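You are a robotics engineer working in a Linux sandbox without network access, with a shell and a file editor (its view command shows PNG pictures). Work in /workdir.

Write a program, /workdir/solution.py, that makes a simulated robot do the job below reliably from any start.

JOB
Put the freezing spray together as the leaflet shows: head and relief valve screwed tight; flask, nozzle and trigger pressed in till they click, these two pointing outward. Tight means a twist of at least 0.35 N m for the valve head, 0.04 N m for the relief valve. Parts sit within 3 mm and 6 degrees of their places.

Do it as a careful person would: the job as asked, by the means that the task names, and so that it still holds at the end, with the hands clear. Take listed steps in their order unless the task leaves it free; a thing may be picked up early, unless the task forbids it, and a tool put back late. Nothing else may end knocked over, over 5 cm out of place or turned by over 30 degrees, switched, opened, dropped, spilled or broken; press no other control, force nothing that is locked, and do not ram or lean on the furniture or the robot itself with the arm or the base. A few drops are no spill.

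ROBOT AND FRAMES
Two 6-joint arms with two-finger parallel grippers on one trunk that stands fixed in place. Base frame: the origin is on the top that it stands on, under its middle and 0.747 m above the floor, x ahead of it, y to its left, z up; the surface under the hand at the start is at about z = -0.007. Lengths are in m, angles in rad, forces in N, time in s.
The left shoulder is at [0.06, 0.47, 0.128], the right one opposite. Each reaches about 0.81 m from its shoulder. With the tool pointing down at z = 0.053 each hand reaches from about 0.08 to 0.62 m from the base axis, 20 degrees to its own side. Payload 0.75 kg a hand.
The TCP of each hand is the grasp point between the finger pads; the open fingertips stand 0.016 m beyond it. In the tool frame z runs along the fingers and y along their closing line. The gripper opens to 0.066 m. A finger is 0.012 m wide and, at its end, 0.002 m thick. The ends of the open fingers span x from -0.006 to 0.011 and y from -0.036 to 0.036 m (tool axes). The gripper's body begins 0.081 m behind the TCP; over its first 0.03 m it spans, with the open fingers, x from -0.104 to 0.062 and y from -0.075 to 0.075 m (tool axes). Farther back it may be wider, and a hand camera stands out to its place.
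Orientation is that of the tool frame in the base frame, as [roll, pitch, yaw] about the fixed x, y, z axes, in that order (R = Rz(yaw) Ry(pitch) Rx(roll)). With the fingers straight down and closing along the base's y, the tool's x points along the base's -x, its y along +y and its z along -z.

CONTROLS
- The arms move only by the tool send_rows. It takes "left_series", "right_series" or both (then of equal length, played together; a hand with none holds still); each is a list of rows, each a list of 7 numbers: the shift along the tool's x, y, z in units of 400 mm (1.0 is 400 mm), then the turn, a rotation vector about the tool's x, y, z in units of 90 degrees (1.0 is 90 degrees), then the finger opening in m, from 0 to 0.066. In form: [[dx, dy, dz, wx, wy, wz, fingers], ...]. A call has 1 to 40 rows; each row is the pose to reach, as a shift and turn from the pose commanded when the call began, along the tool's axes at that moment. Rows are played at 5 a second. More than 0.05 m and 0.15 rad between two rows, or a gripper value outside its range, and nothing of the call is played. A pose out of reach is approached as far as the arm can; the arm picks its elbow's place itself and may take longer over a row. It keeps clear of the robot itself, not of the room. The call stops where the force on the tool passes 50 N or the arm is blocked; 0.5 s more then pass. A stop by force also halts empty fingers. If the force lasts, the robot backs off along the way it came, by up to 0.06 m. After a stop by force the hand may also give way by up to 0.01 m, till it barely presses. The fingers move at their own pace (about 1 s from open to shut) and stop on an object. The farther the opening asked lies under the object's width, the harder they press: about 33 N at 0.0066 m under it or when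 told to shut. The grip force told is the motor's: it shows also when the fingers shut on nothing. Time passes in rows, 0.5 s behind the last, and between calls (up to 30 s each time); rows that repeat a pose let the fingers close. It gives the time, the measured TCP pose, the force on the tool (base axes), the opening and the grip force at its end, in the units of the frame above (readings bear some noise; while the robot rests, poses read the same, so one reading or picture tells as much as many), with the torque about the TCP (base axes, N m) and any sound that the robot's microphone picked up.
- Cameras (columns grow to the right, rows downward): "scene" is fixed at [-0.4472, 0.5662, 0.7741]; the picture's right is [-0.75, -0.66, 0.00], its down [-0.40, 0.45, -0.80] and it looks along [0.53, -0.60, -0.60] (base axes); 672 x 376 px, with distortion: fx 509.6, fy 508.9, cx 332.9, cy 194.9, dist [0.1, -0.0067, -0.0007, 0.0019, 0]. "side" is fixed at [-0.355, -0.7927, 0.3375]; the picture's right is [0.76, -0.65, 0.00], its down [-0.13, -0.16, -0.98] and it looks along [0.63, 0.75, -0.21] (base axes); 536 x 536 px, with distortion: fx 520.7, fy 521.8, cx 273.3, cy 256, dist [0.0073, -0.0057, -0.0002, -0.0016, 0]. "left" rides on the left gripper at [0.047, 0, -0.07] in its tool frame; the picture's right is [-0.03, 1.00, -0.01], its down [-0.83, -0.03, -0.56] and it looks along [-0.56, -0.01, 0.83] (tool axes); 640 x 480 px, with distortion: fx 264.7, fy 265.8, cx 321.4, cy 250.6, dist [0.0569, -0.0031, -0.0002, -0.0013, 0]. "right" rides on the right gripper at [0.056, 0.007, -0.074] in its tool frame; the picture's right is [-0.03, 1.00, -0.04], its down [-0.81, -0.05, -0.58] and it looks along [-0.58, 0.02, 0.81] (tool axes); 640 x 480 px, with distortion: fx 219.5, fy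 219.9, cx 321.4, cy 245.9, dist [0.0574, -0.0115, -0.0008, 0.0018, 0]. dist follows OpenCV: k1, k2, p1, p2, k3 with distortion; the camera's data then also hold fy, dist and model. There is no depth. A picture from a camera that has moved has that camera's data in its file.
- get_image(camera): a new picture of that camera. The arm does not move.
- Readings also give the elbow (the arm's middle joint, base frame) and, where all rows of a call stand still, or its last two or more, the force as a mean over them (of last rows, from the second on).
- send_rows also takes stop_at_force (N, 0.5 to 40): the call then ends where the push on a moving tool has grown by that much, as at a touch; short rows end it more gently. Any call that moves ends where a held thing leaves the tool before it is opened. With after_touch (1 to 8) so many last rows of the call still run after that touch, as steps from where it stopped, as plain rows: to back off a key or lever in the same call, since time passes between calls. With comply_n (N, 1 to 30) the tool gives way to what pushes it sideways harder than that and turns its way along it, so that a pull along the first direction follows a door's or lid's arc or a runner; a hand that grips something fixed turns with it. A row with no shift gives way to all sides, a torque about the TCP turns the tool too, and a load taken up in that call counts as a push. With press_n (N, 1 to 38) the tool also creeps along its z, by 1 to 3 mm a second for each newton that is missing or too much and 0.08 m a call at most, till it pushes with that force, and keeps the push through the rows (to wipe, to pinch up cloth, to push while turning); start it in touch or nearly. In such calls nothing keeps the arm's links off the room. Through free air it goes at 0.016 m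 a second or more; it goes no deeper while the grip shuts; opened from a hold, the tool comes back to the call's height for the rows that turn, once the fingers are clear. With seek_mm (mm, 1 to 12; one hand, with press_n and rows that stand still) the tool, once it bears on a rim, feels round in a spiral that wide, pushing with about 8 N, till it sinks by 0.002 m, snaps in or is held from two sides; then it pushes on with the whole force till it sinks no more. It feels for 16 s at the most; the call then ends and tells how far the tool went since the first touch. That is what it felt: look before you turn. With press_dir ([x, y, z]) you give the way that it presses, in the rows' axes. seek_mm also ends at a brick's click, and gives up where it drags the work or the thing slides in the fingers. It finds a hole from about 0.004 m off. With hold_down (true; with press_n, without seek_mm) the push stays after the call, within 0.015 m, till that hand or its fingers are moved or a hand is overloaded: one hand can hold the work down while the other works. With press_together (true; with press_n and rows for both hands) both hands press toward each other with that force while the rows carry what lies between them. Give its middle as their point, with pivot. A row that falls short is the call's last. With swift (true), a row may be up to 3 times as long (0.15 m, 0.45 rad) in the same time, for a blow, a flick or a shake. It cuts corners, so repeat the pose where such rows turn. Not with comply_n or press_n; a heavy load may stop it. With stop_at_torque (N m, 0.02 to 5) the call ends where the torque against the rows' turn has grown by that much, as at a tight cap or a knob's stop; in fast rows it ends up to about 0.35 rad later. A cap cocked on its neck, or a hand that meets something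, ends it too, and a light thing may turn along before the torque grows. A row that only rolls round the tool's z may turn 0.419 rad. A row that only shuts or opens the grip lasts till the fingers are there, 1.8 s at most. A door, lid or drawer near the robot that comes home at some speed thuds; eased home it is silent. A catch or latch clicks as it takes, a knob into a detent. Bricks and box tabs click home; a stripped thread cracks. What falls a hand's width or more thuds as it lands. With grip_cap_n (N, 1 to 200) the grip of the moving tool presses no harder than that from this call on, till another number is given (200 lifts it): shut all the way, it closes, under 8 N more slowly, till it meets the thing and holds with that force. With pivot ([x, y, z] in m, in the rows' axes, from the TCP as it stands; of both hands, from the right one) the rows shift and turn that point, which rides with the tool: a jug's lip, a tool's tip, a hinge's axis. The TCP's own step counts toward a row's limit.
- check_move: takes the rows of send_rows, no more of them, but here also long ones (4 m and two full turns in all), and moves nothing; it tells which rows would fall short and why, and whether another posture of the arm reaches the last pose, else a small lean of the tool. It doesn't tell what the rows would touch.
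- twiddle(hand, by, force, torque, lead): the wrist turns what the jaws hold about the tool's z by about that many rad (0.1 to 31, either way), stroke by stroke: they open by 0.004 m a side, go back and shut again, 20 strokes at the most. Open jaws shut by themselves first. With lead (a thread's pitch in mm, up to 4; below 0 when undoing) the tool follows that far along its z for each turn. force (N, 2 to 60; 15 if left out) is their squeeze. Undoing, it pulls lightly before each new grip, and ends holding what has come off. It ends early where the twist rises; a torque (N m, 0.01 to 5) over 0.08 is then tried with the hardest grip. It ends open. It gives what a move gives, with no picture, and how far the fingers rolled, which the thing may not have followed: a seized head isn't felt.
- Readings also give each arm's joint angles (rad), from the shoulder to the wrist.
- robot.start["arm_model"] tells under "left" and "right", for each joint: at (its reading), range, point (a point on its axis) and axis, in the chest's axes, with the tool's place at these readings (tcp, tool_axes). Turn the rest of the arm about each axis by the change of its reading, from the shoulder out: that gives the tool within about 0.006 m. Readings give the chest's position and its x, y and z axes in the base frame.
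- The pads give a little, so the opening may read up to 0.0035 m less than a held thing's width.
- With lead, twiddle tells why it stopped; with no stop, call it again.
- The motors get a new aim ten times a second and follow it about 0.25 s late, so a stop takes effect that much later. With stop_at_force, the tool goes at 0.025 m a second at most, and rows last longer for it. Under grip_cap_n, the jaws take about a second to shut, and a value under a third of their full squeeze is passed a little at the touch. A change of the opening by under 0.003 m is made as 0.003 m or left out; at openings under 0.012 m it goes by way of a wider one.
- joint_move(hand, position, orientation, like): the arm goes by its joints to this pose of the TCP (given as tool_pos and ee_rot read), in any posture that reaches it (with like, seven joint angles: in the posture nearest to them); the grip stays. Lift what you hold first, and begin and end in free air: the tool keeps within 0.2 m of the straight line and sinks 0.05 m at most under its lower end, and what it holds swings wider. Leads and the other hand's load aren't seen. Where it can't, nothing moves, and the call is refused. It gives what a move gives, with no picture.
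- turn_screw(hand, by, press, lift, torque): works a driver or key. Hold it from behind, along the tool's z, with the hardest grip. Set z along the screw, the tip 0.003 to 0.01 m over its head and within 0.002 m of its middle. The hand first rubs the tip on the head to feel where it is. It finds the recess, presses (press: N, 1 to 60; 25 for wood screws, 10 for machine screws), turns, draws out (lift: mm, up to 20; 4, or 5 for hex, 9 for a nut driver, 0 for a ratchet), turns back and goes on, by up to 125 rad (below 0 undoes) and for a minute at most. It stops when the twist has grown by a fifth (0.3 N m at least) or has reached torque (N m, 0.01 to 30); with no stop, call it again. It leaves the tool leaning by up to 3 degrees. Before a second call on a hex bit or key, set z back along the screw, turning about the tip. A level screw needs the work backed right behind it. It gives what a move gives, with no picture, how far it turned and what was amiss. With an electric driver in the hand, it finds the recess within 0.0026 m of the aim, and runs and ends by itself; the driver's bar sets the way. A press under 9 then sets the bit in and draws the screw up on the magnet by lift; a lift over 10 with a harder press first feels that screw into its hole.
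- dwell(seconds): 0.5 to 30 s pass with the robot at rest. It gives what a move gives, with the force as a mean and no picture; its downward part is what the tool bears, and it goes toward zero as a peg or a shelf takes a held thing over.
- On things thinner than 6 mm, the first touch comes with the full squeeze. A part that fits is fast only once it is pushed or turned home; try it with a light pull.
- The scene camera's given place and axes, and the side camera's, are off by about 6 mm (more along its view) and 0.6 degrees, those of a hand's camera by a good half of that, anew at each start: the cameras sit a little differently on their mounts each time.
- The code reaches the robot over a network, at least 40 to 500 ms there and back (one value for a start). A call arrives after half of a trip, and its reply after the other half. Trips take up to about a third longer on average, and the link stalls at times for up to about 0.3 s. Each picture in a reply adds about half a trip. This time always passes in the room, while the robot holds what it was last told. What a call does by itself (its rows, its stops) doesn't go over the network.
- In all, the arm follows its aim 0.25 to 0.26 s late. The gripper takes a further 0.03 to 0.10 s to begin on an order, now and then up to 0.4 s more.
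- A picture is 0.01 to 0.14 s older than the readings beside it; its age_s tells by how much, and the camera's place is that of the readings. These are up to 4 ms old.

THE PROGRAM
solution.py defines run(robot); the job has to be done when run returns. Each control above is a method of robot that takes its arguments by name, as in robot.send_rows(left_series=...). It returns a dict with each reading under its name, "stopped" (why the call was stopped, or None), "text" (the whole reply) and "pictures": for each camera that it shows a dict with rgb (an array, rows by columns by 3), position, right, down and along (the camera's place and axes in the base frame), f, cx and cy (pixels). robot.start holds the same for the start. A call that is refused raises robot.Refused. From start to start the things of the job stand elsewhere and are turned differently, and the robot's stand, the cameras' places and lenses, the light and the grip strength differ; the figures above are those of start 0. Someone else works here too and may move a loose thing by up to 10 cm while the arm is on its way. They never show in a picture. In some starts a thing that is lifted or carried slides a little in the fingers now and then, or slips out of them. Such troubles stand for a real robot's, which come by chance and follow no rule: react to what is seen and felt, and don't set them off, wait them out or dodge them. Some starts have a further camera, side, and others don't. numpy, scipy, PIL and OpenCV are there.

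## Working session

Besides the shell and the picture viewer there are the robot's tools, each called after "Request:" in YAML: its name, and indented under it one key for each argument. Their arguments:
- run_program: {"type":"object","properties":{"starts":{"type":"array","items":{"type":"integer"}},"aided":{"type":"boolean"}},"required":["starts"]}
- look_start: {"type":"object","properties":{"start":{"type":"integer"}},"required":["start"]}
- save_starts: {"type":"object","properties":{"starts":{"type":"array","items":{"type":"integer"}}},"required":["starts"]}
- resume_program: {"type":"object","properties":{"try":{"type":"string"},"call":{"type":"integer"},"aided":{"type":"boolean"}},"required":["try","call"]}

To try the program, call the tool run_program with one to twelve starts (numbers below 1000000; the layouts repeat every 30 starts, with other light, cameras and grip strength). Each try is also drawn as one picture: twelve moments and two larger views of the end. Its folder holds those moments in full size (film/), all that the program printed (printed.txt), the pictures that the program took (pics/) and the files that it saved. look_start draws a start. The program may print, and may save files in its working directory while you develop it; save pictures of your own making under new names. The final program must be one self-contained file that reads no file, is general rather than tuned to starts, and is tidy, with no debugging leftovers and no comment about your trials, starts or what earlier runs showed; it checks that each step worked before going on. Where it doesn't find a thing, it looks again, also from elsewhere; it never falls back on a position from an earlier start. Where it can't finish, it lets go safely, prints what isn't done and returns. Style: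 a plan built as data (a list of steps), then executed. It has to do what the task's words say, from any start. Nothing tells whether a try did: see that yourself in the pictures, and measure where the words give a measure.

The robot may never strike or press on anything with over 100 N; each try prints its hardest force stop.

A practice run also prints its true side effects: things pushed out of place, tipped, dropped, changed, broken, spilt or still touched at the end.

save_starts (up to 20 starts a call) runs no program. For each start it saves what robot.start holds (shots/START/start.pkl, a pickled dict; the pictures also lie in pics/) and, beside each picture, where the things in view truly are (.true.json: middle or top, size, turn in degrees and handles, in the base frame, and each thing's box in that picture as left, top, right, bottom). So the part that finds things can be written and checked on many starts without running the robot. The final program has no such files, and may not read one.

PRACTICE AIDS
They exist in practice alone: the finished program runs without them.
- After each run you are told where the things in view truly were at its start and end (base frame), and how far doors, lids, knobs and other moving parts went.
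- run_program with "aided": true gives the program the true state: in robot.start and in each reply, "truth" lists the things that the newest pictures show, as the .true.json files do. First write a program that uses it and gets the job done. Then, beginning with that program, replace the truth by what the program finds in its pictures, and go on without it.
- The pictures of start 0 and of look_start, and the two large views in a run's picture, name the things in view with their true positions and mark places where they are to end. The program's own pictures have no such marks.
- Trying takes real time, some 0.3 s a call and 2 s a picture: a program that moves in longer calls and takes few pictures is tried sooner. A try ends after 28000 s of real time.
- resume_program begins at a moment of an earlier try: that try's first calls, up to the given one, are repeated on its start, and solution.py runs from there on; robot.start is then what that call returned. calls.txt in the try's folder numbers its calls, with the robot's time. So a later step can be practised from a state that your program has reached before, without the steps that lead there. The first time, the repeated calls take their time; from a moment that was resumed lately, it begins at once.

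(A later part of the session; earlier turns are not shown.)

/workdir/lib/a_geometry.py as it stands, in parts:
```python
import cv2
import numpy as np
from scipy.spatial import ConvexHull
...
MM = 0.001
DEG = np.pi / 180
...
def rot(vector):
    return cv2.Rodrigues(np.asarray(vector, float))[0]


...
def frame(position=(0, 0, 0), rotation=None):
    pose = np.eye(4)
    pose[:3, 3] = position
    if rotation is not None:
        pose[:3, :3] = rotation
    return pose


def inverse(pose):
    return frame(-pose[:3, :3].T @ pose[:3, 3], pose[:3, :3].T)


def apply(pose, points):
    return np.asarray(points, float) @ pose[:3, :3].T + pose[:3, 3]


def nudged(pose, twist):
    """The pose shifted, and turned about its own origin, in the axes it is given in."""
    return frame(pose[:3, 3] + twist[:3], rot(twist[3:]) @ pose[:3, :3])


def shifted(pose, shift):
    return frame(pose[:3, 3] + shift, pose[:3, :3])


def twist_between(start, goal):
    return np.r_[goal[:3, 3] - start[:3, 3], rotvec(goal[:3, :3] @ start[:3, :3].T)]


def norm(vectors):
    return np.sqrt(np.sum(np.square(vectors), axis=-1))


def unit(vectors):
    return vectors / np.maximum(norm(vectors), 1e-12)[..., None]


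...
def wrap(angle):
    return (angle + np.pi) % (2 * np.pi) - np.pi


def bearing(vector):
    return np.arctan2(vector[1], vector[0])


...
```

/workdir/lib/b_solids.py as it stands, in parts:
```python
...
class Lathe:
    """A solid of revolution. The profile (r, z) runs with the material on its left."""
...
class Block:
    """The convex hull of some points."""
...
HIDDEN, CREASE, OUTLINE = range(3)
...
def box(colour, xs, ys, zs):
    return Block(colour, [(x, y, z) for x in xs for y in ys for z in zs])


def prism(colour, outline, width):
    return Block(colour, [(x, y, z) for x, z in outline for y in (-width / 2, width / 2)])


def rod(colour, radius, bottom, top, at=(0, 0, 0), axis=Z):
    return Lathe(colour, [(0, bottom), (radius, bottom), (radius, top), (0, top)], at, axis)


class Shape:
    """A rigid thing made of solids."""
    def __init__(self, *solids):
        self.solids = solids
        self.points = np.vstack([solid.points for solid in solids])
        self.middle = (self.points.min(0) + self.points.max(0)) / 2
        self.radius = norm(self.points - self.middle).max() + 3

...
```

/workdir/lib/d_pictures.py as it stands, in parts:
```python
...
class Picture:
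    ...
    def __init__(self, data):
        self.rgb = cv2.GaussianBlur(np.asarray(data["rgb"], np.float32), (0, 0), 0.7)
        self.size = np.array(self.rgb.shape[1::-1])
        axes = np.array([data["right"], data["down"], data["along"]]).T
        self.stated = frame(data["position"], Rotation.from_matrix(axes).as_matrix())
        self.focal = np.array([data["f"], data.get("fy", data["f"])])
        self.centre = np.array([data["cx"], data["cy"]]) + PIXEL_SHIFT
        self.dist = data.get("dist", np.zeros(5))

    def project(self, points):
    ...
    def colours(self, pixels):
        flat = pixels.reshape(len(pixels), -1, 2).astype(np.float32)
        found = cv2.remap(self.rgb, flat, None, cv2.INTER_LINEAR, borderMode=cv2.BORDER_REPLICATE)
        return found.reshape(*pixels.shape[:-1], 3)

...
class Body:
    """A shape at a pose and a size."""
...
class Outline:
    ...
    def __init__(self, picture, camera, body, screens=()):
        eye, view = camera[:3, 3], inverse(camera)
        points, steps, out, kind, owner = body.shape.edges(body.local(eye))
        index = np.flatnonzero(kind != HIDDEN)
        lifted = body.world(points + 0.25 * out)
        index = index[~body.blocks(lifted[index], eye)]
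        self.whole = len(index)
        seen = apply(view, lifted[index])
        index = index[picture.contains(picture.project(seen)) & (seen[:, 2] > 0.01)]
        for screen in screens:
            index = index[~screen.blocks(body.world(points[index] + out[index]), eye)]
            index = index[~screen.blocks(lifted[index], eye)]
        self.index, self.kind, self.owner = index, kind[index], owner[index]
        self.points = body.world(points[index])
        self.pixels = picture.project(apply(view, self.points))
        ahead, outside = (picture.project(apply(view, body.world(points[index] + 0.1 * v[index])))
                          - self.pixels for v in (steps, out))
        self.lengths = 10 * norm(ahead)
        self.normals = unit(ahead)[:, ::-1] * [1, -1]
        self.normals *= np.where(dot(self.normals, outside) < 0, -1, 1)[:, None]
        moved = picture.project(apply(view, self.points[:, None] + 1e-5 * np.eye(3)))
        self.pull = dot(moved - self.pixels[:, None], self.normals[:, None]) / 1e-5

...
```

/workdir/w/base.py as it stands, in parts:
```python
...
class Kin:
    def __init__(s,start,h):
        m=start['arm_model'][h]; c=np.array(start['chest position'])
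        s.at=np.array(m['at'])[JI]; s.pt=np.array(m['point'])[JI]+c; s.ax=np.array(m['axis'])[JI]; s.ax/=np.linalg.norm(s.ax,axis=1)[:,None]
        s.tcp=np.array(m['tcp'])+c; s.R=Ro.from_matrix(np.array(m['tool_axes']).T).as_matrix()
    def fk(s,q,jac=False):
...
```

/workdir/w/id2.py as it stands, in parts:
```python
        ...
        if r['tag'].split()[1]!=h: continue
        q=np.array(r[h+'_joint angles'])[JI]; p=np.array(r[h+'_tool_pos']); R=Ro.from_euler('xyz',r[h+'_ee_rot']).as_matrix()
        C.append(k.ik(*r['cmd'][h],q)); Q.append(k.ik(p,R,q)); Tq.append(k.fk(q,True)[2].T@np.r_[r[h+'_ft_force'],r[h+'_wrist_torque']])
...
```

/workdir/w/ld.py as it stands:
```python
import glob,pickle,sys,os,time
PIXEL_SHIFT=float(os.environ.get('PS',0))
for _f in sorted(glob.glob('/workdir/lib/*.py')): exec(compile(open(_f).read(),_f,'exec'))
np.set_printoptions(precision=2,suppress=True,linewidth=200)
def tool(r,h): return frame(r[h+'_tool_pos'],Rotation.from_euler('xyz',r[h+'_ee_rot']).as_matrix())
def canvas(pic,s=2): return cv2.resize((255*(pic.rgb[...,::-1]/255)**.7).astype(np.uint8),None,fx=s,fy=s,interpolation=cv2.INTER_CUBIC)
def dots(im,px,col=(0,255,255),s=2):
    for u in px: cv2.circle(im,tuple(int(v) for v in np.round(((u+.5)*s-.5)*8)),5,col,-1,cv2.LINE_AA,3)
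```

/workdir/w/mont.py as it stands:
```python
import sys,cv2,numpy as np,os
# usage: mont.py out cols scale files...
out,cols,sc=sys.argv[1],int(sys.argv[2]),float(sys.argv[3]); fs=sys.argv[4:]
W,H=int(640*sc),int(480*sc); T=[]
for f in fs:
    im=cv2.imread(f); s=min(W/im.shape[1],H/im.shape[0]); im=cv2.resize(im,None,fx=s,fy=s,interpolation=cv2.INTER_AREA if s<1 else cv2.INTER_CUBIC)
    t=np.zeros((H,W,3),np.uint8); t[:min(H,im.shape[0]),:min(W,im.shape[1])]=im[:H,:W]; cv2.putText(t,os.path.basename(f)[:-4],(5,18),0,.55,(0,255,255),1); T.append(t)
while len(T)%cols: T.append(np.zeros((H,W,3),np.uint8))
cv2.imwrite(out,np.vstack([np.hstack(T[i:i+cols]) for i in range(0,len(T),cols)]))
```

```bash
cd /workdir && cat w/bundle.py w/restart.py w/ffit.py; ls runs/007_start26/pics; python3 w/mont.py w/a.png 4 0.75 $(ls runs/007_start26/pics/*.png | tail -n +5 | head -16)
```

```text
exec(open('/workdir/w/ld.py').read()); exec(open('/workdir/w/shapes.py').read())
def finger(s):
    tip=Block('black',[(x,s*y,z) for xs,ys,z in[((-1.3,8.6),(-.1,1.55),16.8),((-18.4,17.8),(4.66,22.7),-30)] for x in xs for y in ys])
    root=Block('black',[(x,s*y,z) for xs,ys,z in[((-18.4,17.8),(4.66,22.7),-30),((-26,28),(6.5,23),-49),((-26,29),(7,23),-58)] for x in xs for y in ys])
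    return Shape(tip,root,box('black',(-26,24),(s*7,s*30),(-85,-58)))
FI={s:finger(s) for s in(-1,1)}
mount=pickle.load(open('w/mount.pkl','rb'))
V=[]
for run in('004_start0','005_start0'):
    L=pickle.load(open(f'runs/{run}/log.pkl','rb')); n=0
    for r in L[1:]:
        if 'time' in r: last=r; continue
        (h,c),=r['pictures'].items(); n+=1
        if h not in('left','right') or (run[2]=='5' and n<=14) or (run[2]=='4' and n==1): continue
        pic=Picture(c); M=nudged(inverse(tool(last,h))@pic.stated,mount['shots/0'+h])
        V.append(dict(pic=pic,h=h,M=M,read=tool(last,h),cam=tool(last,h)@M,op=last[h+'_opening'],q=np.array(last[h+'_joint angles']),id=last.get('id'),run=run,cmd=last['cmd'][h]))
T={t['name']:t for t in L[0]['truth']}; k=.997; z0=-.0068
def P(n,dx=0,dz=0,a=0):
    t=T[n]; R=rot(Z*(t.get('yaw',0)+a)*DEG); return frame(np.r_[t['centre'][:2],t.get('foot_top_z',[.009])[0]+dz]+R@X*dx,R)
pose=dict(fo=P('spray foot'),fl=P('spray flask'),sl=P('insulating sleeve'),ri=P('seal ring'),tu=P('dip tube'),he=P('valve head'),va=P('relief valve'),no=P('spray nozzle',-.0285),tr=P('spray trigger',-.0155,.05,180),st=P('spray parts stand'))
for n in('fo','fl','sl','he','st'): pose[n][2,3]=z0
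pose0={n:v.copy() for n,v in pose.items()}; p=dict(P0)
def scene(v,S):
    t=v['cam']@inverse(v['M']); B={n:Body(S[n],pose[n],k) for n in pose}
    F=[Body(FI[s],t@frame((0,s*v['op']/2,0))) for s in(-1,1)]
    return {n:Outline(v['pic'],v['cam'],B[n],F+[B[m] for m in B if m!=n]) for n in B},B
def coarse(v,S,R=30):
    O,_=scene(v,S); g=v['pic'].rgb; gx,gy=cv2.Sobel(g,-1,1,0)/8,cv2.Sobel(g,-1,0,1)/8
    M=[np.pad(np.minimum(norm(gx*np.cos(a)+gy*np.sin(a)),12)-.7*np.minimum(norm(-gx*np.sin(a)+gy*np.cos(a)),12),R) for a in np.arange(8)*np.pi/8]; sc=0
    for o in O.values():
        for u,n,l in zip(np.round(o.pixels).astype(int),o.normals,o.lengths): sc=sc+min(l,4)*M[int(round(bearing(n)/np.pi*8))%8][u[1]:u[1]+2*R+1,u[0]:u[0]+2*R+1]
    sc=cv2.GaussianBlur(sc,(0,0),1.5); j,i=np.unravel_index(sc.argmax(),sc.shape); d=(np.array([i,j])-R)/v['pic'].focal
    v['cam']=v['cam']@frame(rotation=rot([d[1],-d[0],0]))
if __name__=='__main__':
  if len(sys.argv)>1:
    p1,pose,cams=pickle.load(open('w/bundle.pkl','rb'))[:3]; p.update({a:b for a,b in p1.items() if a in p and a not in sys.argv})
    for v,c in zip(V,cams): v['cam']=c
    sched=[(4,1),(3,1),(2,1),(2,1)]
  else:
    S={n:f() for n,f in make(p).items()}
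    for v in V: coarse(v,S)
    sched=[(10,0),(8,0),(6,0),(6,1),(5,1),(4,1),(3,1),(2,1),(2,1)]
  names=list(p); N=len(names); parts=list(pose); NP=N+6*len(parts)
  for reach,full in sched:
    S={n:f() for n,f in make(p).items()}; SD={a:make({**p,a:p[a]+1e-4})[a[:2]]() for a in names}
    H=np.zeros((NP+6*len(V),)*2); g=np.zeros(len(H)); res={n:[] for n in parts}
    for i,v in enumerate(V):
        O,B=scene(v,S)
        for n,o in O.items():
            if len(o.index)<5: continue
            d,m=v['pic'].edge_offsets(o.pixels,o.normals,reach); w=m*m/(m*m+64)/(1+(d/reach*3)**2)**2*np.minimum(1,o.lengths/3)/(reach/3)**2*(.1 if v['id'] else 1)
            ids=[j for j,a in enumerate(names) if a[:2]==n and full]; eye=B[n].local(v['cam'][:3,3]); b=S[n].edges(eye)[0][o.index]
            cols=[]
            for j in ids:
                e=SD[names[j]].edges(eye)[0]; e=(e[np.minimum(o.index,len(e)-1)]-b)/1e-4; e[norm(e)>20]=0; cols.append(dot(e@pose[n][:3,:3].T,o.pull)*k*MM)
            J=np.column_stack(cols+[o.slopes(pose[n]),-o.slopes(v['cam'])]); idx=np.r_[ids,N+6*parts.index(n)+np.arange(6),NP+6*i+np.arange(6)].astype(int)
            H[np.ix_(idx,idx)]+=J.T@(J*w[:,None]); g[idx]+=J.T@(w*d); res[n].append(d[m>6])
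    sg=np.concatenate([[.02 if a in('st_x','st_y','fl_h','sl_h','tu_h','st_h') else 3. for a in names]]+[[3e-5,3e-5,1e-5,1e-5,1e-5,.002] if n in('fo','fl','sl','he','st') else [3e-4,3e-4,5e-5,1e-4,1e-4,.005] for n in parts]+[[.01]*3+[.05]*3]*len(V))
    x=np.concatenate([[p[a]-P0[a] for a in names]]+[twist_between(pose0[n],pose[n]) for n in parts]+[twist_between(v['read']@v['M'],v['cam']) for v in V])
    dx=np.linalg.solve(H+np.diag(sg**-2),g-x/sg**2)
    for j,a in enumerate(names): p[a]+=dx[j]
    for j,n in enumerate(parts): pose[n]=nudged(pose[n],dx[N+6*j:N+6*j+6])
    for i,v in enumerate(V): v['cam']=nudged(v['cam'],dx[NP+6*i:NP+6*i+6]); v['H']=H[NP+6*i:NP+6*i+6,NP+6*i:NP+6*i+6]
    print(reach,' '.join(f'{n}:{np.median(abs(np.concatenate(r))):.2f}' for n,r in res.items()))
  print(' '.join(f'{a}={b:.2f}' for a,b in p.items()))
  for n in parts: print(n,apply(inverse(pose['st']),pose[n][:3,3])*1000/k,end=' ')
  pickle.dump((p,pose,[v['cam'] for v in V],[{a:b for a,b in v.items() if a!='pic'} for v in V]),open('w/bundle.pkl','wb'))
  S={n:f() for n,f in make(p).items()}; tl=[]
  for i,n in[(16,'he'),(4,'he'),(17,'fl'),(3,'fl'),(20,'fo'),(2,'sl'),(21,'ri'),(22,'tu'),(26,'tr'),(11,'tr'),(29,'no'),(31,'va'),(10,'st'),(25,'st'),(14,'tu')]:
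    O,_=scene(V[i],S); lo,hi=O[n].pixels.min(0),O[n].pixels.max(0); c=(lo+hi)/2; s=330/(hi-lo).max()
    im=cv2.warpAffine(canvas(V[i]['pic'],1),np.array([[s,0,190-s*c[0]],[0,s,190-s*c[1]]]),(380,380),flags=cv2.INTER_CUBIC)
    for o in O.values():
        for u in o.pixels: cv2.circle(im,tuple(int(v) for v in ((u-c)*s+190)*8),9,(255,255,0),-1,cv2.LINE_AA,3)
    tl.append(im[::-1,::-1])
  cv2.imwrite('w/a.png',np.vstack([np.hstack(tl[i:i+5]) for i in(0,5,10)]))
__name__='x'; exec(open('/workdir/w/bundle.py').read())
p,pose,cams,_=pickle.load(open('w/bundle.pkl','rb')); p['fl_t']=15; S={n:f() for n,f in make(p).items()}
rng=np.random.default_rng(0)
def maps(pic):
    g=pic.rgb; gx,gy=cv2.Sobel(g,-1,1,0)/8,cv2.Sobel(g,-1,0,1)/8
    return np.array([np.clip(norm(gx*np.cos(a)+gy*np.sin(a))-1.5*norm(-gx*np.sin(a)+gy*np.cos(a)),0,None) for a in np.arange(8)*np.pi/8],np.float32)
for i,(v,c) in enumerate(zip(V,cams)):
    v['cam']=c; pic=v['pic']; M=maps(pic); M=M/(M+10)
    O,_=scene(v,S); Pt=np.vstack([o.points for o in O.values()]); nn=np.vstack([o.normals for o in O.values()]); l=np.minimum(np.concatenate([o.lengths for o in O.values()]),5)
    s=rng.choice(len(l),600,p=l/l.sum()); Pt=Pt[s]; b=np.round(bearing(nn[s].T)/np.pi*8).astype(int)%8
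    def sc(C,M):
        u=np.round(pic.project(np.einsum('knj,kji->kni',Pt[None]-C[:,None,:3,3],C[:,:3,:3]))).astype(int); u=np.clip(u,0,pic.size-1); return M[b,u[...,1],u[...,0]].mean(1)
    u0=pic.project(apply(inverse(c),Pt)); sg=np.array([.006]*3+[.03]*3)
    G=np.array([(pic.project(apply(inverse(nudged(c,e*sg*.01)),Pt))-u0).ravel()/.01 for e in np.eye(6)]).T/np.sqrt(600)
    _,sv,Vt=np.linalg.svd(G,full_matrices=False); best=(sc(c[None],M)[0],c); s0=best[0]
    ML={bl:np.array([cv2.GaussianBlur(m,(0,0),bl) for m in M]) for bl in(3,2,1,.5)}
    for c0 in(c,v['read']@v['M'],c):
        for px,bl in((10,3),(6,3),(4,2),(3,2),(2,1),(1.5,1),(1,1),(.6,.5),(.4,.5)):
            D=(rng.normal(size=(200,6))*np.minimum(px/sv/1.5,1))@Vt*sg; C=np.array([nudged(c0,d) for d in D]); e=np.argsort(-sc(C,ML[bl]))[:8]; c0=nudged(c0,D[e].mean(0))
        s1=sc(c0[None],M)[0]
        if s1>best[0]: best=(s1,c0)
    cams[i]=best[1]; print(f'{i}:{s0:.2f}>{best[0]:.2f}',end=' ',flush=True)
pickle.dump((p,pose,cams,None),open('w/bundle.pkl','wb'))
exec(open('/workdir/w/ld.py').read())
F0=dict(a=-5,b=5.5,z=16,y=0,t=1.5,ba=-8.5,by=1.5,fb=23,oy=13,ox=22)
def fshape(p,s):
    return Shape(Block('black',[(x,s*y,z) for x,y,z in[(p['a'],p['y'],p['z']),(p['b'],p['y'],p['z']),(p['a'],p['t'],p['z']),(p['b'],p['t'],p['z']),(p['ba'],p['by'],-30),(p['ox'],p['by'],-30),(p['ba'],p['oy'],-30),(p['ox'],p['oy'],-30)]]))
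F0.update(a=-2,b=7.9,z=15.7,t=1.7,ba=-18.4,by=4.5,ox=18.3,oy=18); del F0['fb']
V=[]
for d in sorted(glob.glob('shots/*')):
    r=pickle.load(open(d+'/start.pkl','rb'))
    for h in('left','right'):
        p=Picture(r['pictures'][h]); V.append((d+h,p,inverse(tool(r,h))@p.stated,r[h+'_opening']))
n=0
for r in pickle.load(open('runs/005_start0/log.pkl','rb'))[1:]:
    if 'time' in r: last=r; continue
    (h,c),=r['pictures'].items(); n+=1
    if n<=14 and last[h+'_opening']>.005: p=Picture(c); V+=[('shots/0'+h,p,inverse(tool(last,h))@p.stated,last[h+'_opening'])]*3
keys=sorted(set(v[0] for v in V)); off={k:np.zeros(6) for k in keys}; names=list(F0); p=dict(F0); N=len(names)
for it,reach in enumerate([20,14,8,5,3,3,2,2,2,2,2,2,2]):
    H=np.zeros((N+6*len(keys),)*2); g=np.zeros(len(H)); res=[]
    S={s:fshape(p,s) for s in(-1,1)}; D={s:[(fshape({**p,k:p[k]+1e-3},s).points-S[s].points)/1e-3 for k in names] for s in(-1,1)}
    for k,pic,C,op in V:
        cam=nudged(C,off[k]); i=N+6*keys.index(k); idx=np.r_[:N,i:i+6]
        for s in(-1,1):
            o=Outline(pic,cam,Body(S[s],frame((0,s*op/2,0)))); d,m=pic.edge_offsets(o.pixels,o.normals,reach)
            w=(m>4)*(o.points[:,2]>-.024)/(1+(d/reach*3)**2)**2*np.minimum(1,o.lengths/3)/(reach/3)**2
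            J=np.c_[np.array([dot(x[o.index],o.pull)*MM for x in D[s]]).T,-o.slopes(cam)]
            H[np.ix_(idx,idx)]+=J.T@(J*w[:,None]); g[idx]+=J.T@(w*d); res.append(d[m>4])
    pr=np.r_[[1/3.**2]*N,np.tile([1/.002**2]*3+[1/.004**2]*3,len(keys))]; x=np.r_[[p[k]-F0[k] for k in names],np.concatenate([off[k] for k in keys])]
    dx=np.linalg.solve(H+np.diag(pr),g-pr*x)
    for j,k in enumerate(names): p[k]+=dx[j]
    for j,k in enumerate(keys): off[k]+=dx[N+6*j:N+6*j+6]
    if it%2==0: print(reach,np.median(abs(np.concatenate(res))),{k:round(float(v),2) for k,v in p.items()})
O=np.array(list(off.values()))*1000; print(O.mean(0),O.std(0),abs(O).max(0)); print(off['shots/0left']*1000,off['shots/0right']*1000)
print(np.sqrt(np.diag(np.linalg.inv(H+np.diag(pr))))[:N+18]*np.r_[[1]*N,[1000]*18])
pickle.dump(off,open('w/mount.pkl','wb'))
000_left.json
000_left.png
000_right.json
000_right.png
000_scene.json
000_scene.png
000_side.json
000_side.png
007_scene.json
007_scene.png
009_left.json
009_left.png
011_left.json
011_left.png
013_left.json
013_left.png
016_left.json
016_left.png
019_left.json
019_left.png
024_left.json
024_left.png
029_left.json
029_left.png
033_left.json
033_left.png
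038_right.json
038_right.png
040_right.json
040_right.png
043_right.json
043_right.png
045_right.json
045_right.png
048_right.json
048_right.png
053_right.json
053_right.png
058_right.json
058_right.png
062_right.json
062_right.png
067_right.json
067_right.png
```

View /workdir/w/a.png

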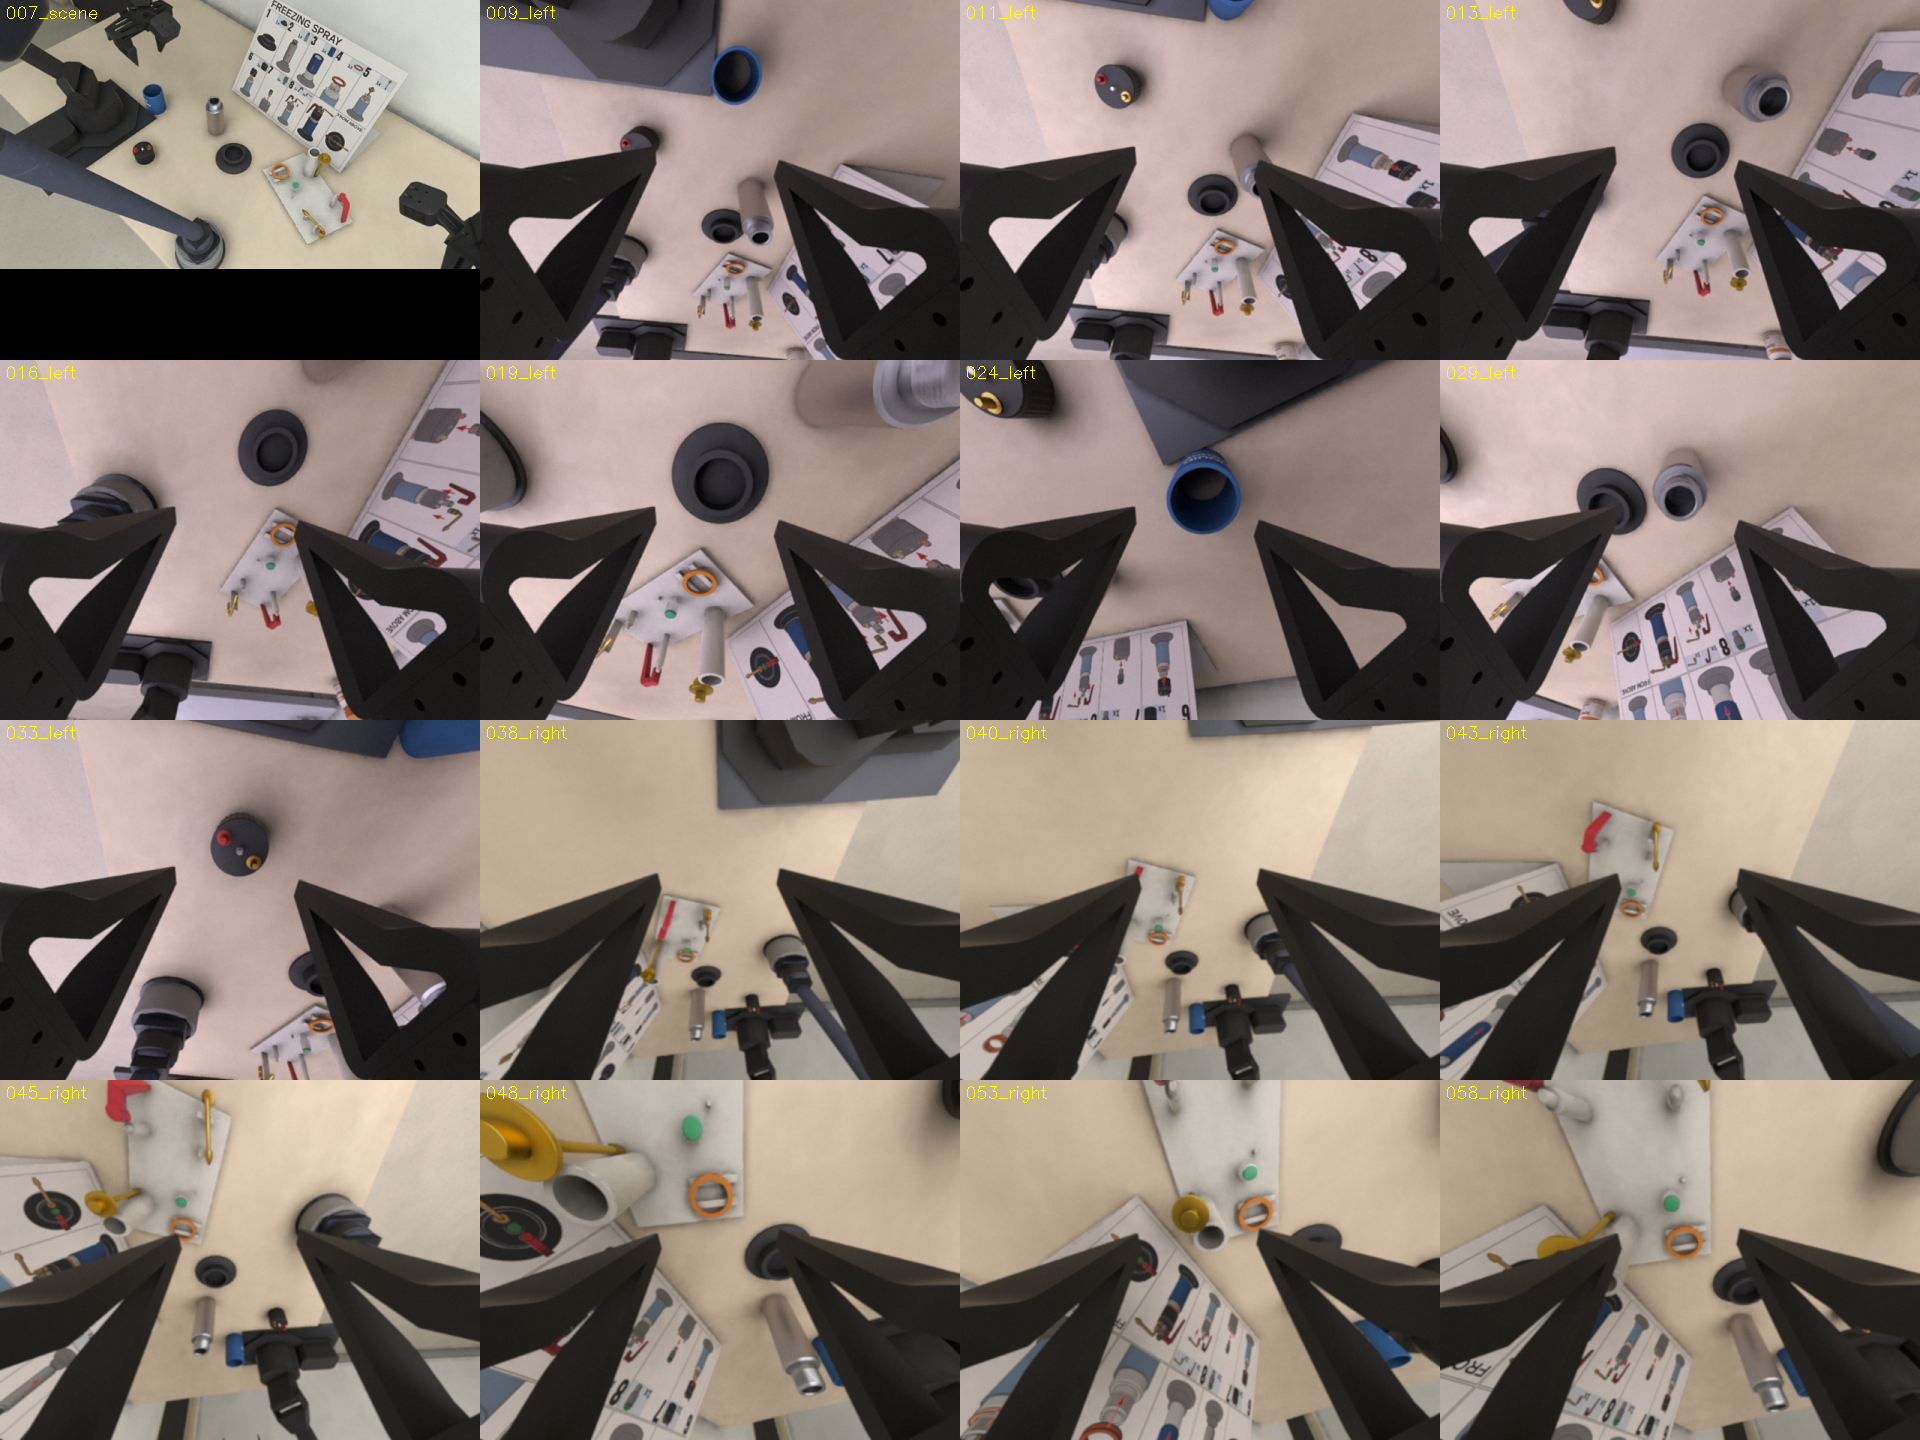

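```bash
cd /workdir && python3 - <<'EOF'
import re
s=open('lib/a_geometry.py').read()
s=s.replace("import cv2\n","from functools import lru_cache\n\nimport cv2\n",1)
s=s.replace('''def norm(vectors):''','''def carried(slopes, lever):
    """Twists (as columns) about one point, restated about the point at this lever from it."""
    return np.vstack([slopes[:3] + np.cross(slopes[3:].T, lever).T, slopes[3:]])


def spread(shift, turn):
    """Standard deviations of a twist, from millimetres and degrees."""
    return np.r_[np.ones(3) * shift * MM, np.ones(3) * turn * DEG]


def norm(vectors):''')
open('lib/a_geometry.py','w').write(s)
s=open('lib/d_pictures.py').read()
s=s.replace(" + PIXEL_SHIFT","")
s=s.replace('''        self.dist = data.get("dist", np.zeros(5))
''','''        self.dist = data.get("dist", np.zeros(5))
''')
s=s.replace('''index = np.flatnonzero(kind != HIDDEN)''','''colour = body.shape.colours[owner]
        index = np.flatnonzero((kind != HIDDEN) & (colour != "rough"))''')
s=s.replace("self.index, self.kind, self.owner = index, kind[index], owner[index]","self.index, self.kind, self.colour = index, kind[index], colour[index]")
open('lib/d_pictures.py','w').write(s)
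s=open('lib/b_solids.py').read()
s=s.replace('''        self.solids = solids
''','''        self.solids = solids
        self.colours = np.array([solid.colour for solid in solids])
''')
open('lib/b_solids.py','w').write(s)
EOF
cat > lib/c_shapes.py <<'EOF'


# ---------------------------------------------------------------- the things (mm)
# Each has its origin at the foot of its axis. Solids called "rough" only hide and hinder.

PEG_OFFSET = 16.9


def peg(colour, x):
    return Lathe(colour, [(0, 36.5), (6.35, 36.5), (6.35, 39.2), (3.35, 39.2), (3.35, 47.3),
                          (1.9, 48.75), (0, 48.75)], (x, 0, 0))


SHAPES = {
    "foot": Shape(
        Lathe("black", [(0, 0), (49.45, 0), (49.45, 4.6), (30.6, 8), (30.6, 25.9), (24.2, 25.9),
                        (24.2, 8), (0, 8)], creases=(4, 5))),
    "flask": Shape(
        Lathe("steel", [(0, 0), (22.4, 0), (23.9, 2.3), (23.9, 103.5), (22.8, 104.9),
                        (16.85, 104.9), (16.85, 125.2), (14.2, 127), (11.8, 127), (11.8, 20),
                        (0, 20)], creases=(8,))),
    "sleeve": Shape(
        Lathe("blue", [(24.6, 0), (27.65, 0), (27.65, 75), (24.6, 75)], hollow=True)),
    "ring": Shape(
        Lathe("orange", [(17.45, 0), (23.3, 0), (23.3, 4.5), (17.45, 4.5)], hollow=True)),
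    "tube": Shape(
        Lathe("brass", [(0, 0), (3, 0), (3, 92.7), (15.1, 92.7), (15.1, 95.2), (6.4, 95.2),
                        (6.4, 105), (0, 105)], creases=(6,))),
    "head": Shape(
        Lathe("black", [(0, 0), (25.5, 0), (25.8, 36.5), (0, 36.5)], creases=(2,)),
        peg("brass", PEG_OFFSET), peg("red", -PEG_OFFSET),
        Lathe("steel", [(0, 36.5), (2.9, 36.5), (2.9, 43.1), (1.9, 44.1), (0, 44.1)])),
    "valve": Shape(
        Lathe("steel", [(0, 0), (6.45, 0), (6.45, 12.8), (8.8, 12.8), (8.8, 27.2), (0, 27.2)]),
        rod("green", 7.4, 27.2, 30.8)),
    "nozzle": Shape(
        rod("brass", 6.8, 0, 20.8), rod("brass", 2.7, 19.8, 30.4),
        Lathe("brass", [(0, 2), (2.7, 2), (2.7, 48.1), (4.7, 48.1), (4.7, 56.8), (1.5, 64.3),
                        (0, 64.3)], (0, 0, 32.4), X)),
    "trigger": Shape(
        rod("red", 6.9, 0, 22),
        prism("red", [(2, 13.7), (20.2, 13.7), (20.9, 21.2), (2, 21.2)], 11.3),
        prism("red", [(17.2, 13.7), (20.9, 21.2), (25.9, 15.5), (38.5, -50), (33.7, -50)], 11.3)),
    "stand": Shape(
        box("white", (-110, 110), (-65, 65), (0, 8)),
        rod("white", 15.9, 7, 104.3, (-50.3, 40, 0)),
        rod("white", 6, 7, 30, (55.3, -35.1, 0)), rod("white", 6, 7, 58, (55.3, 40, 0)),
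        box("white", (92.7, 98.2), (-43.2, -27), (7, 59.8)),
        *(box("white", (x - 3.8, x + 3.8), (-56.8, -7.6), (7, 15.9)) for x in (-86.8, -62.6))),
}

FINGER_SECTIONS = [((-1.3, 8.6), (-0.1, 1.55), 16.8), ((-16.2, 16.6), (4.05, 20), -24),
                   ((-26, 28), (6.5, 25), -49), ((-26, 29), (7, 30), -85)]


@lru_cache(maxsize=None)
def gripper_shape(opening):
    """The hand in its tool frame, at an opening in mm."""
    fingers = [Block(colour, [(x, side * (y + opening / 2), z)
                              for xs, ys, z in FINGER_SECTIONS[i:i + 2] for x in xs for y in ys])
               for side in (-1, 1) for i, colour in enumerate(("black", "rough", "rough"))]
    return Shape(*fingers, box("rough", (-40, 40), (-75, 75), (-160, -81)),
                 box("rough", (-125, -40), (-25, 25), (-160, -85)))
EOF
cat > lib/e_belief.py <<'EOF'


# ---------------------------------------------------------------- what is known, and how well

class Belief:
    """A Kalman filter over small corrections to poses, joint readings and the things' size."""

    def __init__(self):
        self.mean, self.cov = np.zeros(0), np.zeros((0, 0))

    def add(self, sigmas):
        slots = len(self.mean) + np.arange(len(sigmas))
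        self.mean, self.cov = (np.pad(v, (0, len(sigmas))) for v in (self.mean, self.cov))
        self.loosen(slots, sigmas)
        return slots

    def loosen(self, slots, sigmas):
        self.cov[slots, slots] += np.square(sigmas)

    def fade(self, slots, keep, sigmas):
        """Keep only this share of what is known about some corrections."""
        self.mean[slots] *= keep
        self.cov[slots] *= keep
        self.cov[:, slots] *= keep
        self.loosen(slots, np.sqrt(1 - keep ** 2) * sigmas)

    def update(self, slopes, prior, information, pull):
        gain = self.cov @ slopes.T @ np.linalg.inv(np.eye(len(pull)) + information @ prior)
        self.mean += gain @ pull
        self.cov -= gain @ information @ slopes @ self.cov
        self.cov = (self.cov + self.cov.T) / 2


class Node:
    """An uncertain frame that rides on another one, or on the base frame."""

    def __init__(self, belief, parent=None, nominal=np.eye(4), sigmas=np.zeros(6)):
        self.belief, self.slots = belief, belief.add(sigmas)
        self.parent, self.nominal = parent, nominal

    def put(self, parent, nominal, sigmas):
        self.parent, self.nominal = parent, nominal
        self.belief.fade(self.slots, 0, sigmas)

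    def loosen(self, sigmas):
        self.belief.loosen(self.slots, sigmas)

    @property
    def local(self):
        return nudged(self.nominal, self.belief.mean[self.slots])

    @property
    def pose(self):
        return self.parent.pose @ self.local if self.parent else self.local

    def local_slopes(self):
        return np.eye(len(self.belief.mean))[self.slots]

    def slopes(self):
        """This frame's twist for each unit of each correction."""
        if not self.parent:
            return self.local_slopes()
        turn = self.parent.pose[:3, :3]
        return (carried(self.parent.slopes(), turn @ self.local[:3, 3])
                + np.kron(np.eye(2), turn) @ self.local_slopes())


JOINTS = [0, 1, 3, 4, 5, 6]


class Linkage:
    """An arm's kinematics as the motors know them."""

    def __init__(self, model, chest):
        self.rest, self.limits, points, axes = (np.array(model[key], float)[JOINTS]
                                                for key in ("at", "range", "point", "axis"))
        self.points, self.axes = points + chest, unit(axes)
        turn = Rotation.from_matrix(np.transpose(model["tool_axes"])).as_matrix()
        self.tool = frame(np.add(model["tcp"], chest), turn)

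    def forward(self, joints):
        """The tool's pose, and its twist for each unit of each joint."""
        pose, points, axes = np.eye(4), [], []
        for point, axis, angle in zip(self.points, self.axes, joints - self.rest):
            points.append(apply(pose, point))
            axes.append(pose[:3, :3] @ axis)
            turn = rot(axis * angle)
            pose = pose @ frame(point - turn @ point, turn)
        pose = pose @ self.tool
        return pose, np.c_[np.cross(axes, pose[:3, 3] - points), axes].T

    def solve(self, goal, joints):
        """The joint angles near the given ones that reach the goal; None if there are none."""
        for _ in range(40):
            pose, slopes = self.forward(joints)
            miss = twist_between(pose, goal)
            if norm(miss) < 1e-6:
                inside = (joints > self.limits[:, 0] + 0.03) & (joints < self.limits[:, 1] - 0.03)
                return joints if inside.all() else None
            step = np.linalg.solve(slopes.T @ slopes + 1e-5 * np.eye(6), slopes.T @ miss)
            joints = joints + step * min(1, 0.4 / abs(step).max())
        return None


class Tool(Node):
    """Where a hand truly is: its reading, corrected for the errors of the arm."""

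    DRIFT = spread(0.7, 0.17)

    def __init__(self, belief, side, start):
        self.side = side
        self.linkage = Linkage(start["arm_model"][side], start["chest position"])
        self.shoulder = self.linkage.points[0]
        mount = Node(belief, None, frame(self.shoulder), spread(8, 0.4))
        super().__init__(belief, mount, sigmas=self.DRIFT)
        self.errors = belief.add([0.03] * 6 + [0.02] * 2)
        self.joints = self.linkage.rest
        self.read(start)

    def read(self, reply):
        joints = np.array(reply[self.side + "_joint angles"])[JOINTS]
        self.belief.fade(self.slots, np.exp(-norm(joints - self.joints)), self.DRIFT)
        self.joints, self.opening = joints, reply[self.side + "_opening"]
        self.stated = frame(reply[self.side + "_tool_pos"],
                            Rotation.from_euler("xyz", reply[self.side + "_ee_rot"]).as_matrix())
        pose, self.jacobian = self.linkage.forward(joints)
        self.rounding = inverse(pose) @ self.stated

    @staticmethod
    def error_model(jacobian):
        """Each joint is off by a constant; shoulder and elbow also bend with their lever."""
        return np.c_[np.eye(6), np.diag(jacobian[2])[:, 1:3]]

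    def true_joints(self):
        return self.joints + self.error_model(self.jacobian) @ self.belief.mean[self.errors]

    @property
    def local(self):
        pose = self.linkage.forward(self.true_joints())[0] @ self.rounding
        return nudged(shifted(pose, -self.shoulder), self.belief.mean[self.slots])

    def local_slopes(self):
        slopes = super().local_slopes()
        jacobian = self.linkage.forward(self.true_joints())[1]
        slopes[:, self.errors] = jacobian @ self.error_model(self.jacobian)
        return slopes

    def joints_for(self, goal):
        """The joint readings at which the hand truly is at the goal; None if out of reach."""
        goal = nudged(inverse(self.parent.pose) @ goal, -self.belief.mean[self.slots])
        ahead = bearing(goal[:3, 3] - 0.2 * goal[:3, 2])
        roll = wrap(ahead - bearing(goal[:3, 1]) + np.pi / 2)
        guess = np.array([ahead, 0, 1.6, 0, 1.5, roll])
        joints = self.linkage.solve(shifted(goal, self.shoulder) @ inverse(self.rounding), guess)
        if joints is None:
            return None
        errors = self.error_model(self.linkage.forward(joints)[1])
        return joints - errors @ self.belief.mean[self.errors]

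    def body(self, pose=None, opening=None):
        opening = self.opening if opening is None else opening
        return Body(gripper_shape(round(opening / MM, 1)), self.pose if pose is None else pose)
EOF
python3 - <<'EOF'
import pickle,numpy as np
L=pickle.load(open('/workdir/runs/007_start26/log.pkl','rb'))
print(L[0]['arm_model']); print([ (r['left_joint angles'],r['right_joint angles']) for r in L if 'time' in r][5:7]); print(L[0].keys()); print(L[1].keys()); print(L[1]['text'])
for t in L[0]['truth']: print(t)
EOF
```

```text
{'left': {'at': [0.85765, 0.01134, 0.0, 1.30708, 0.00035, 1.83556, 0.85591], 'range': [[-3.05433, 3.05433], [-1.81514, 1.22173], [0.0, 0.0], [0.03491, 3.10669], [-3.05433, 3.05433], [-1.8326, 2.19911], [-3.05433, 3.05433]], 'point': [[0.06, 0.47, -0.048], [0.06, 0.47, 0.0], [0.06, 0.47, 0.0], [0.1012, 0.4224, 0.2993], [0.2279, 0.2759, 0.3493], [0.2912, 0.2027, 0.3742], [0.2904, 0.2036, 0.2695]], 'axis': [[0.0, 0.0, -1.0], [0.7563, 0.6542, 0.0], [0.0, 0.0, 0.0], [0.7563, 0.6542, 0.0], [-0.6335, 0.7323, -0.2497], [0.7563, 0.6542, -0.0003], [0.0084, -0.0092, 0.9999]], 'slides': [False, False, False, False, False, False, False], 'tcp': [0.2896, 0.2045, 0.1745], 'tool_axes': [[-1.0, 0.001, 0.0076], [0.001, 1.0, 0.0091], [-0.0076, 0.0092, -0.9999]]}, 'right': {'at': [0.92817, 0.40719, 0.0, 1.08176, 0.00035, 1.66696, 0.92694], 'range': [[-3.05433, 3.05433], [-1.81514, 1.22173], [0.0, 0.0], [0.03491, 3.10669], [-3.05433, 3.05433], [-1.8326, 2.19911], [-3.05433, 3.05433]], 'point': [[0.06, -0.47, -0.048], [0.06, -0.47, 0.0], [0.06, -0.47, 0.0], [0.164, -0.3311, 0.2519], [0.2835, -0.1715, 0.2683], [0.3432, -0.0918, 0.2764], [0.3423, -0.0929, 0.1717]], 'axis': [[0.0, 0.0, 1.0], [-0.8005, 0.5993, 0.0], [0.0, 0.0, 0.0], [-0.8005, 0.5993, 0.0], [0.5973,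 0.7978, 0.0817], [-0.8005, 0.5993, 0.0003], [-0.0088, -0.0112, -0.9999]], 'slides': [False, False, False, False, False, False, False], 'tcp': [0.3415, -0.094, 0.0767], 'tool_axes': [[-1.0, -0.0003, 0.008], [-0.0004, 0.9999, -0.0112], [-0.008, -0.0112, -0.9999]]}}
[([0.742, -0.653, 0.0, 2.168, -0.002, 1.625, -0.831], [0.703, -0.635, 0.0, 2.157, -0.002, 1.609, -0.864]), ([1.033, -0.431, 0.0, 2.021, -0.003, 1.553, -0.539], [0.703, -0.635, 0.0, 2.157, -0.002, 1.609, -0.864])]
dict_keys(['stopped', 'text', 'time', 'left_tool_pos', 'left_ee_rot', 'left_ft_force', 'left_wrist_torque', 'left_opening', 'left_gripper_force', 'left_joint angles', 'left_elbow', 'right_tool_pos', 'right_ee_rot', 'right_ft_force', 'right_wrist_torque', 'right_opening', 'right_gripper_force', 'right_joint angles', 'right_elbow', 'chest position', 'chest axes', 'truth', 'pictures', 'arm_model'])
dict_keys(['stopped', 'text', 'time', 'left_tool_pos', 'left_ee_rot', 'left_ft_force', 'left_wrist_torque', 'left_opening', 'left_gripper_force', 'left_joint angles', 'left_elbow', 'right_tool_pos', 'right_ee_rot', 'right_ft_force', 'right_wrist_torque', 'right_opening', 'right_gripper_force', 'right_joint angles', 'right_elbow', "left joints allow a turn about the tool's z of", 'chest position', 'chest axes', 'truth', 'pictures', 'tag', 'cmd'])
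time: 1.6
left_tool_pos: [0.2217, 0.2023, 0.2363]
left_ee_rot: [3.119, -0.014, 3.138]
left_ft_force: [9.1, -12.8, 7.9]
left_wrist_torque: [0.28, 0.24, -0.02]
left_opening: 0.066
left_gripper_force: 0.1
left_joint angles: [1.026, -0.136, 0.0, 1.698, 0.0, 1.607, 1.023]
left_elbow: [0.0691, 0.454, 0.433]
right_tool_pos: [0.3419, -0.0944, 0.2047]
right_ee_rot: [-3.129, -0.005, 3.142]
right_ft_force: [4.5, 4.7, 4.6]
right_wrist_torque: [-0.29, 0.32, 0.01]
right_opening: 0.066
right_gripper_force: 0.1
right_joint angles: [0.929, 0.407, 0.0, 1.082, -0.002, 1.667, 0.927]
right_elbow: [0.1641, -0.3312, 0.3799]
left joints allow a turn about the tool's z of: [4.014, -1.92]
chest position: [-0.0001, -0.0002, 0.128]
chest axes: [[1.0, 0.0, 0.0], [0.0, 1.0, 0.0], [0.0, 0.0, 1.0]]
{'name': 'spray foot', 'centre': [0.223, 0.113, 0.007], 'size': [0.096, 0.096, 0.025], 'yaw': -77.0, 'tilt': 0, 'foot_top_z': [-0.006, 0.019]}
{'name': 'insulating sleeve', 'centre': [0.194, 0.393, 0.03], 'size': [0.053, 0.053, 0.072], 'yaw': -119.0, 'tilt': 0, 'foot_top_z': [-0.006, 0.066]}
{'name': 'seal ring', 'centre': [0.269, -0.007, 0.011], 'corners': [[0.286, -0.019, 0.01], [0.279, 0.012, 0.013], [0.254, 0.008, 0.01], [0.255, -0.023, 0.013]], 'top_z': 0.013}
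{'name': 'dip tube', 'centre': [0.322, -0.079, 0.055], 'size': [0.029, 0.029, 0.101], 'yaw': -35.0, 'tilt': 5, 'foot_top_z': [0.003, 0.107]}
{'name': 'spray flask', 'centre': [0.257, 0.214, 0.055], 'size': [0.046, 0.046, 0.122], 'yaw': -91.0, 'tilt': 0, 'foot_top_z': [-0.006, 0.116]}
{'name': 'valve head', 'centre': [0.067, 0.283, 0.018], 'size': [0.05, 0.05, 0.047], 'yaw': -30.0, 'tilt': 0, 'foot_top_z': [-0.006, 0.041]}
{'name': 'relief valve', 'centre': [0.256, -0.061, 0.017], 'size': [0.017, 0.017, 0.03], 'yaw': 7.0, 'tilt': 0, 'foot_top_z': [0.002, 0.032]}
{'name': 'spray nozzle', 'centre': [0.201, -0.148, 0.041], 'size': [0.068, 0.013, 0.035], 'yaw': 84.0, 'tilt': 0, 'foot_top_z': [0.023, 0.058]}
{'name': 'spray trigger', 'centre': [0.279, -0.174, 0.036], 'size': [0.043, 0.013, 0.069], 'yaw': 63.0, 'tilt': 0, 'foot_top_z': [0.002, 0.071]}
{'name': 'spray parts stand', 'centre': [0.267, -0.087, 0.044], 'size': [0.211, 0.124, 0.1], 'yaw': -111.0, 'tilt': 0, 'foot_top_z': [-0.006, 0.094]}
{'name': 'leaflet', 'centre': [0.477, 0.082, 0.12], 'size': [0.399, 0.183, 0.252], 'yaw': -92.0, 'tilt': 0, 'foot_top_z': [-0.006, 0.246]}
```

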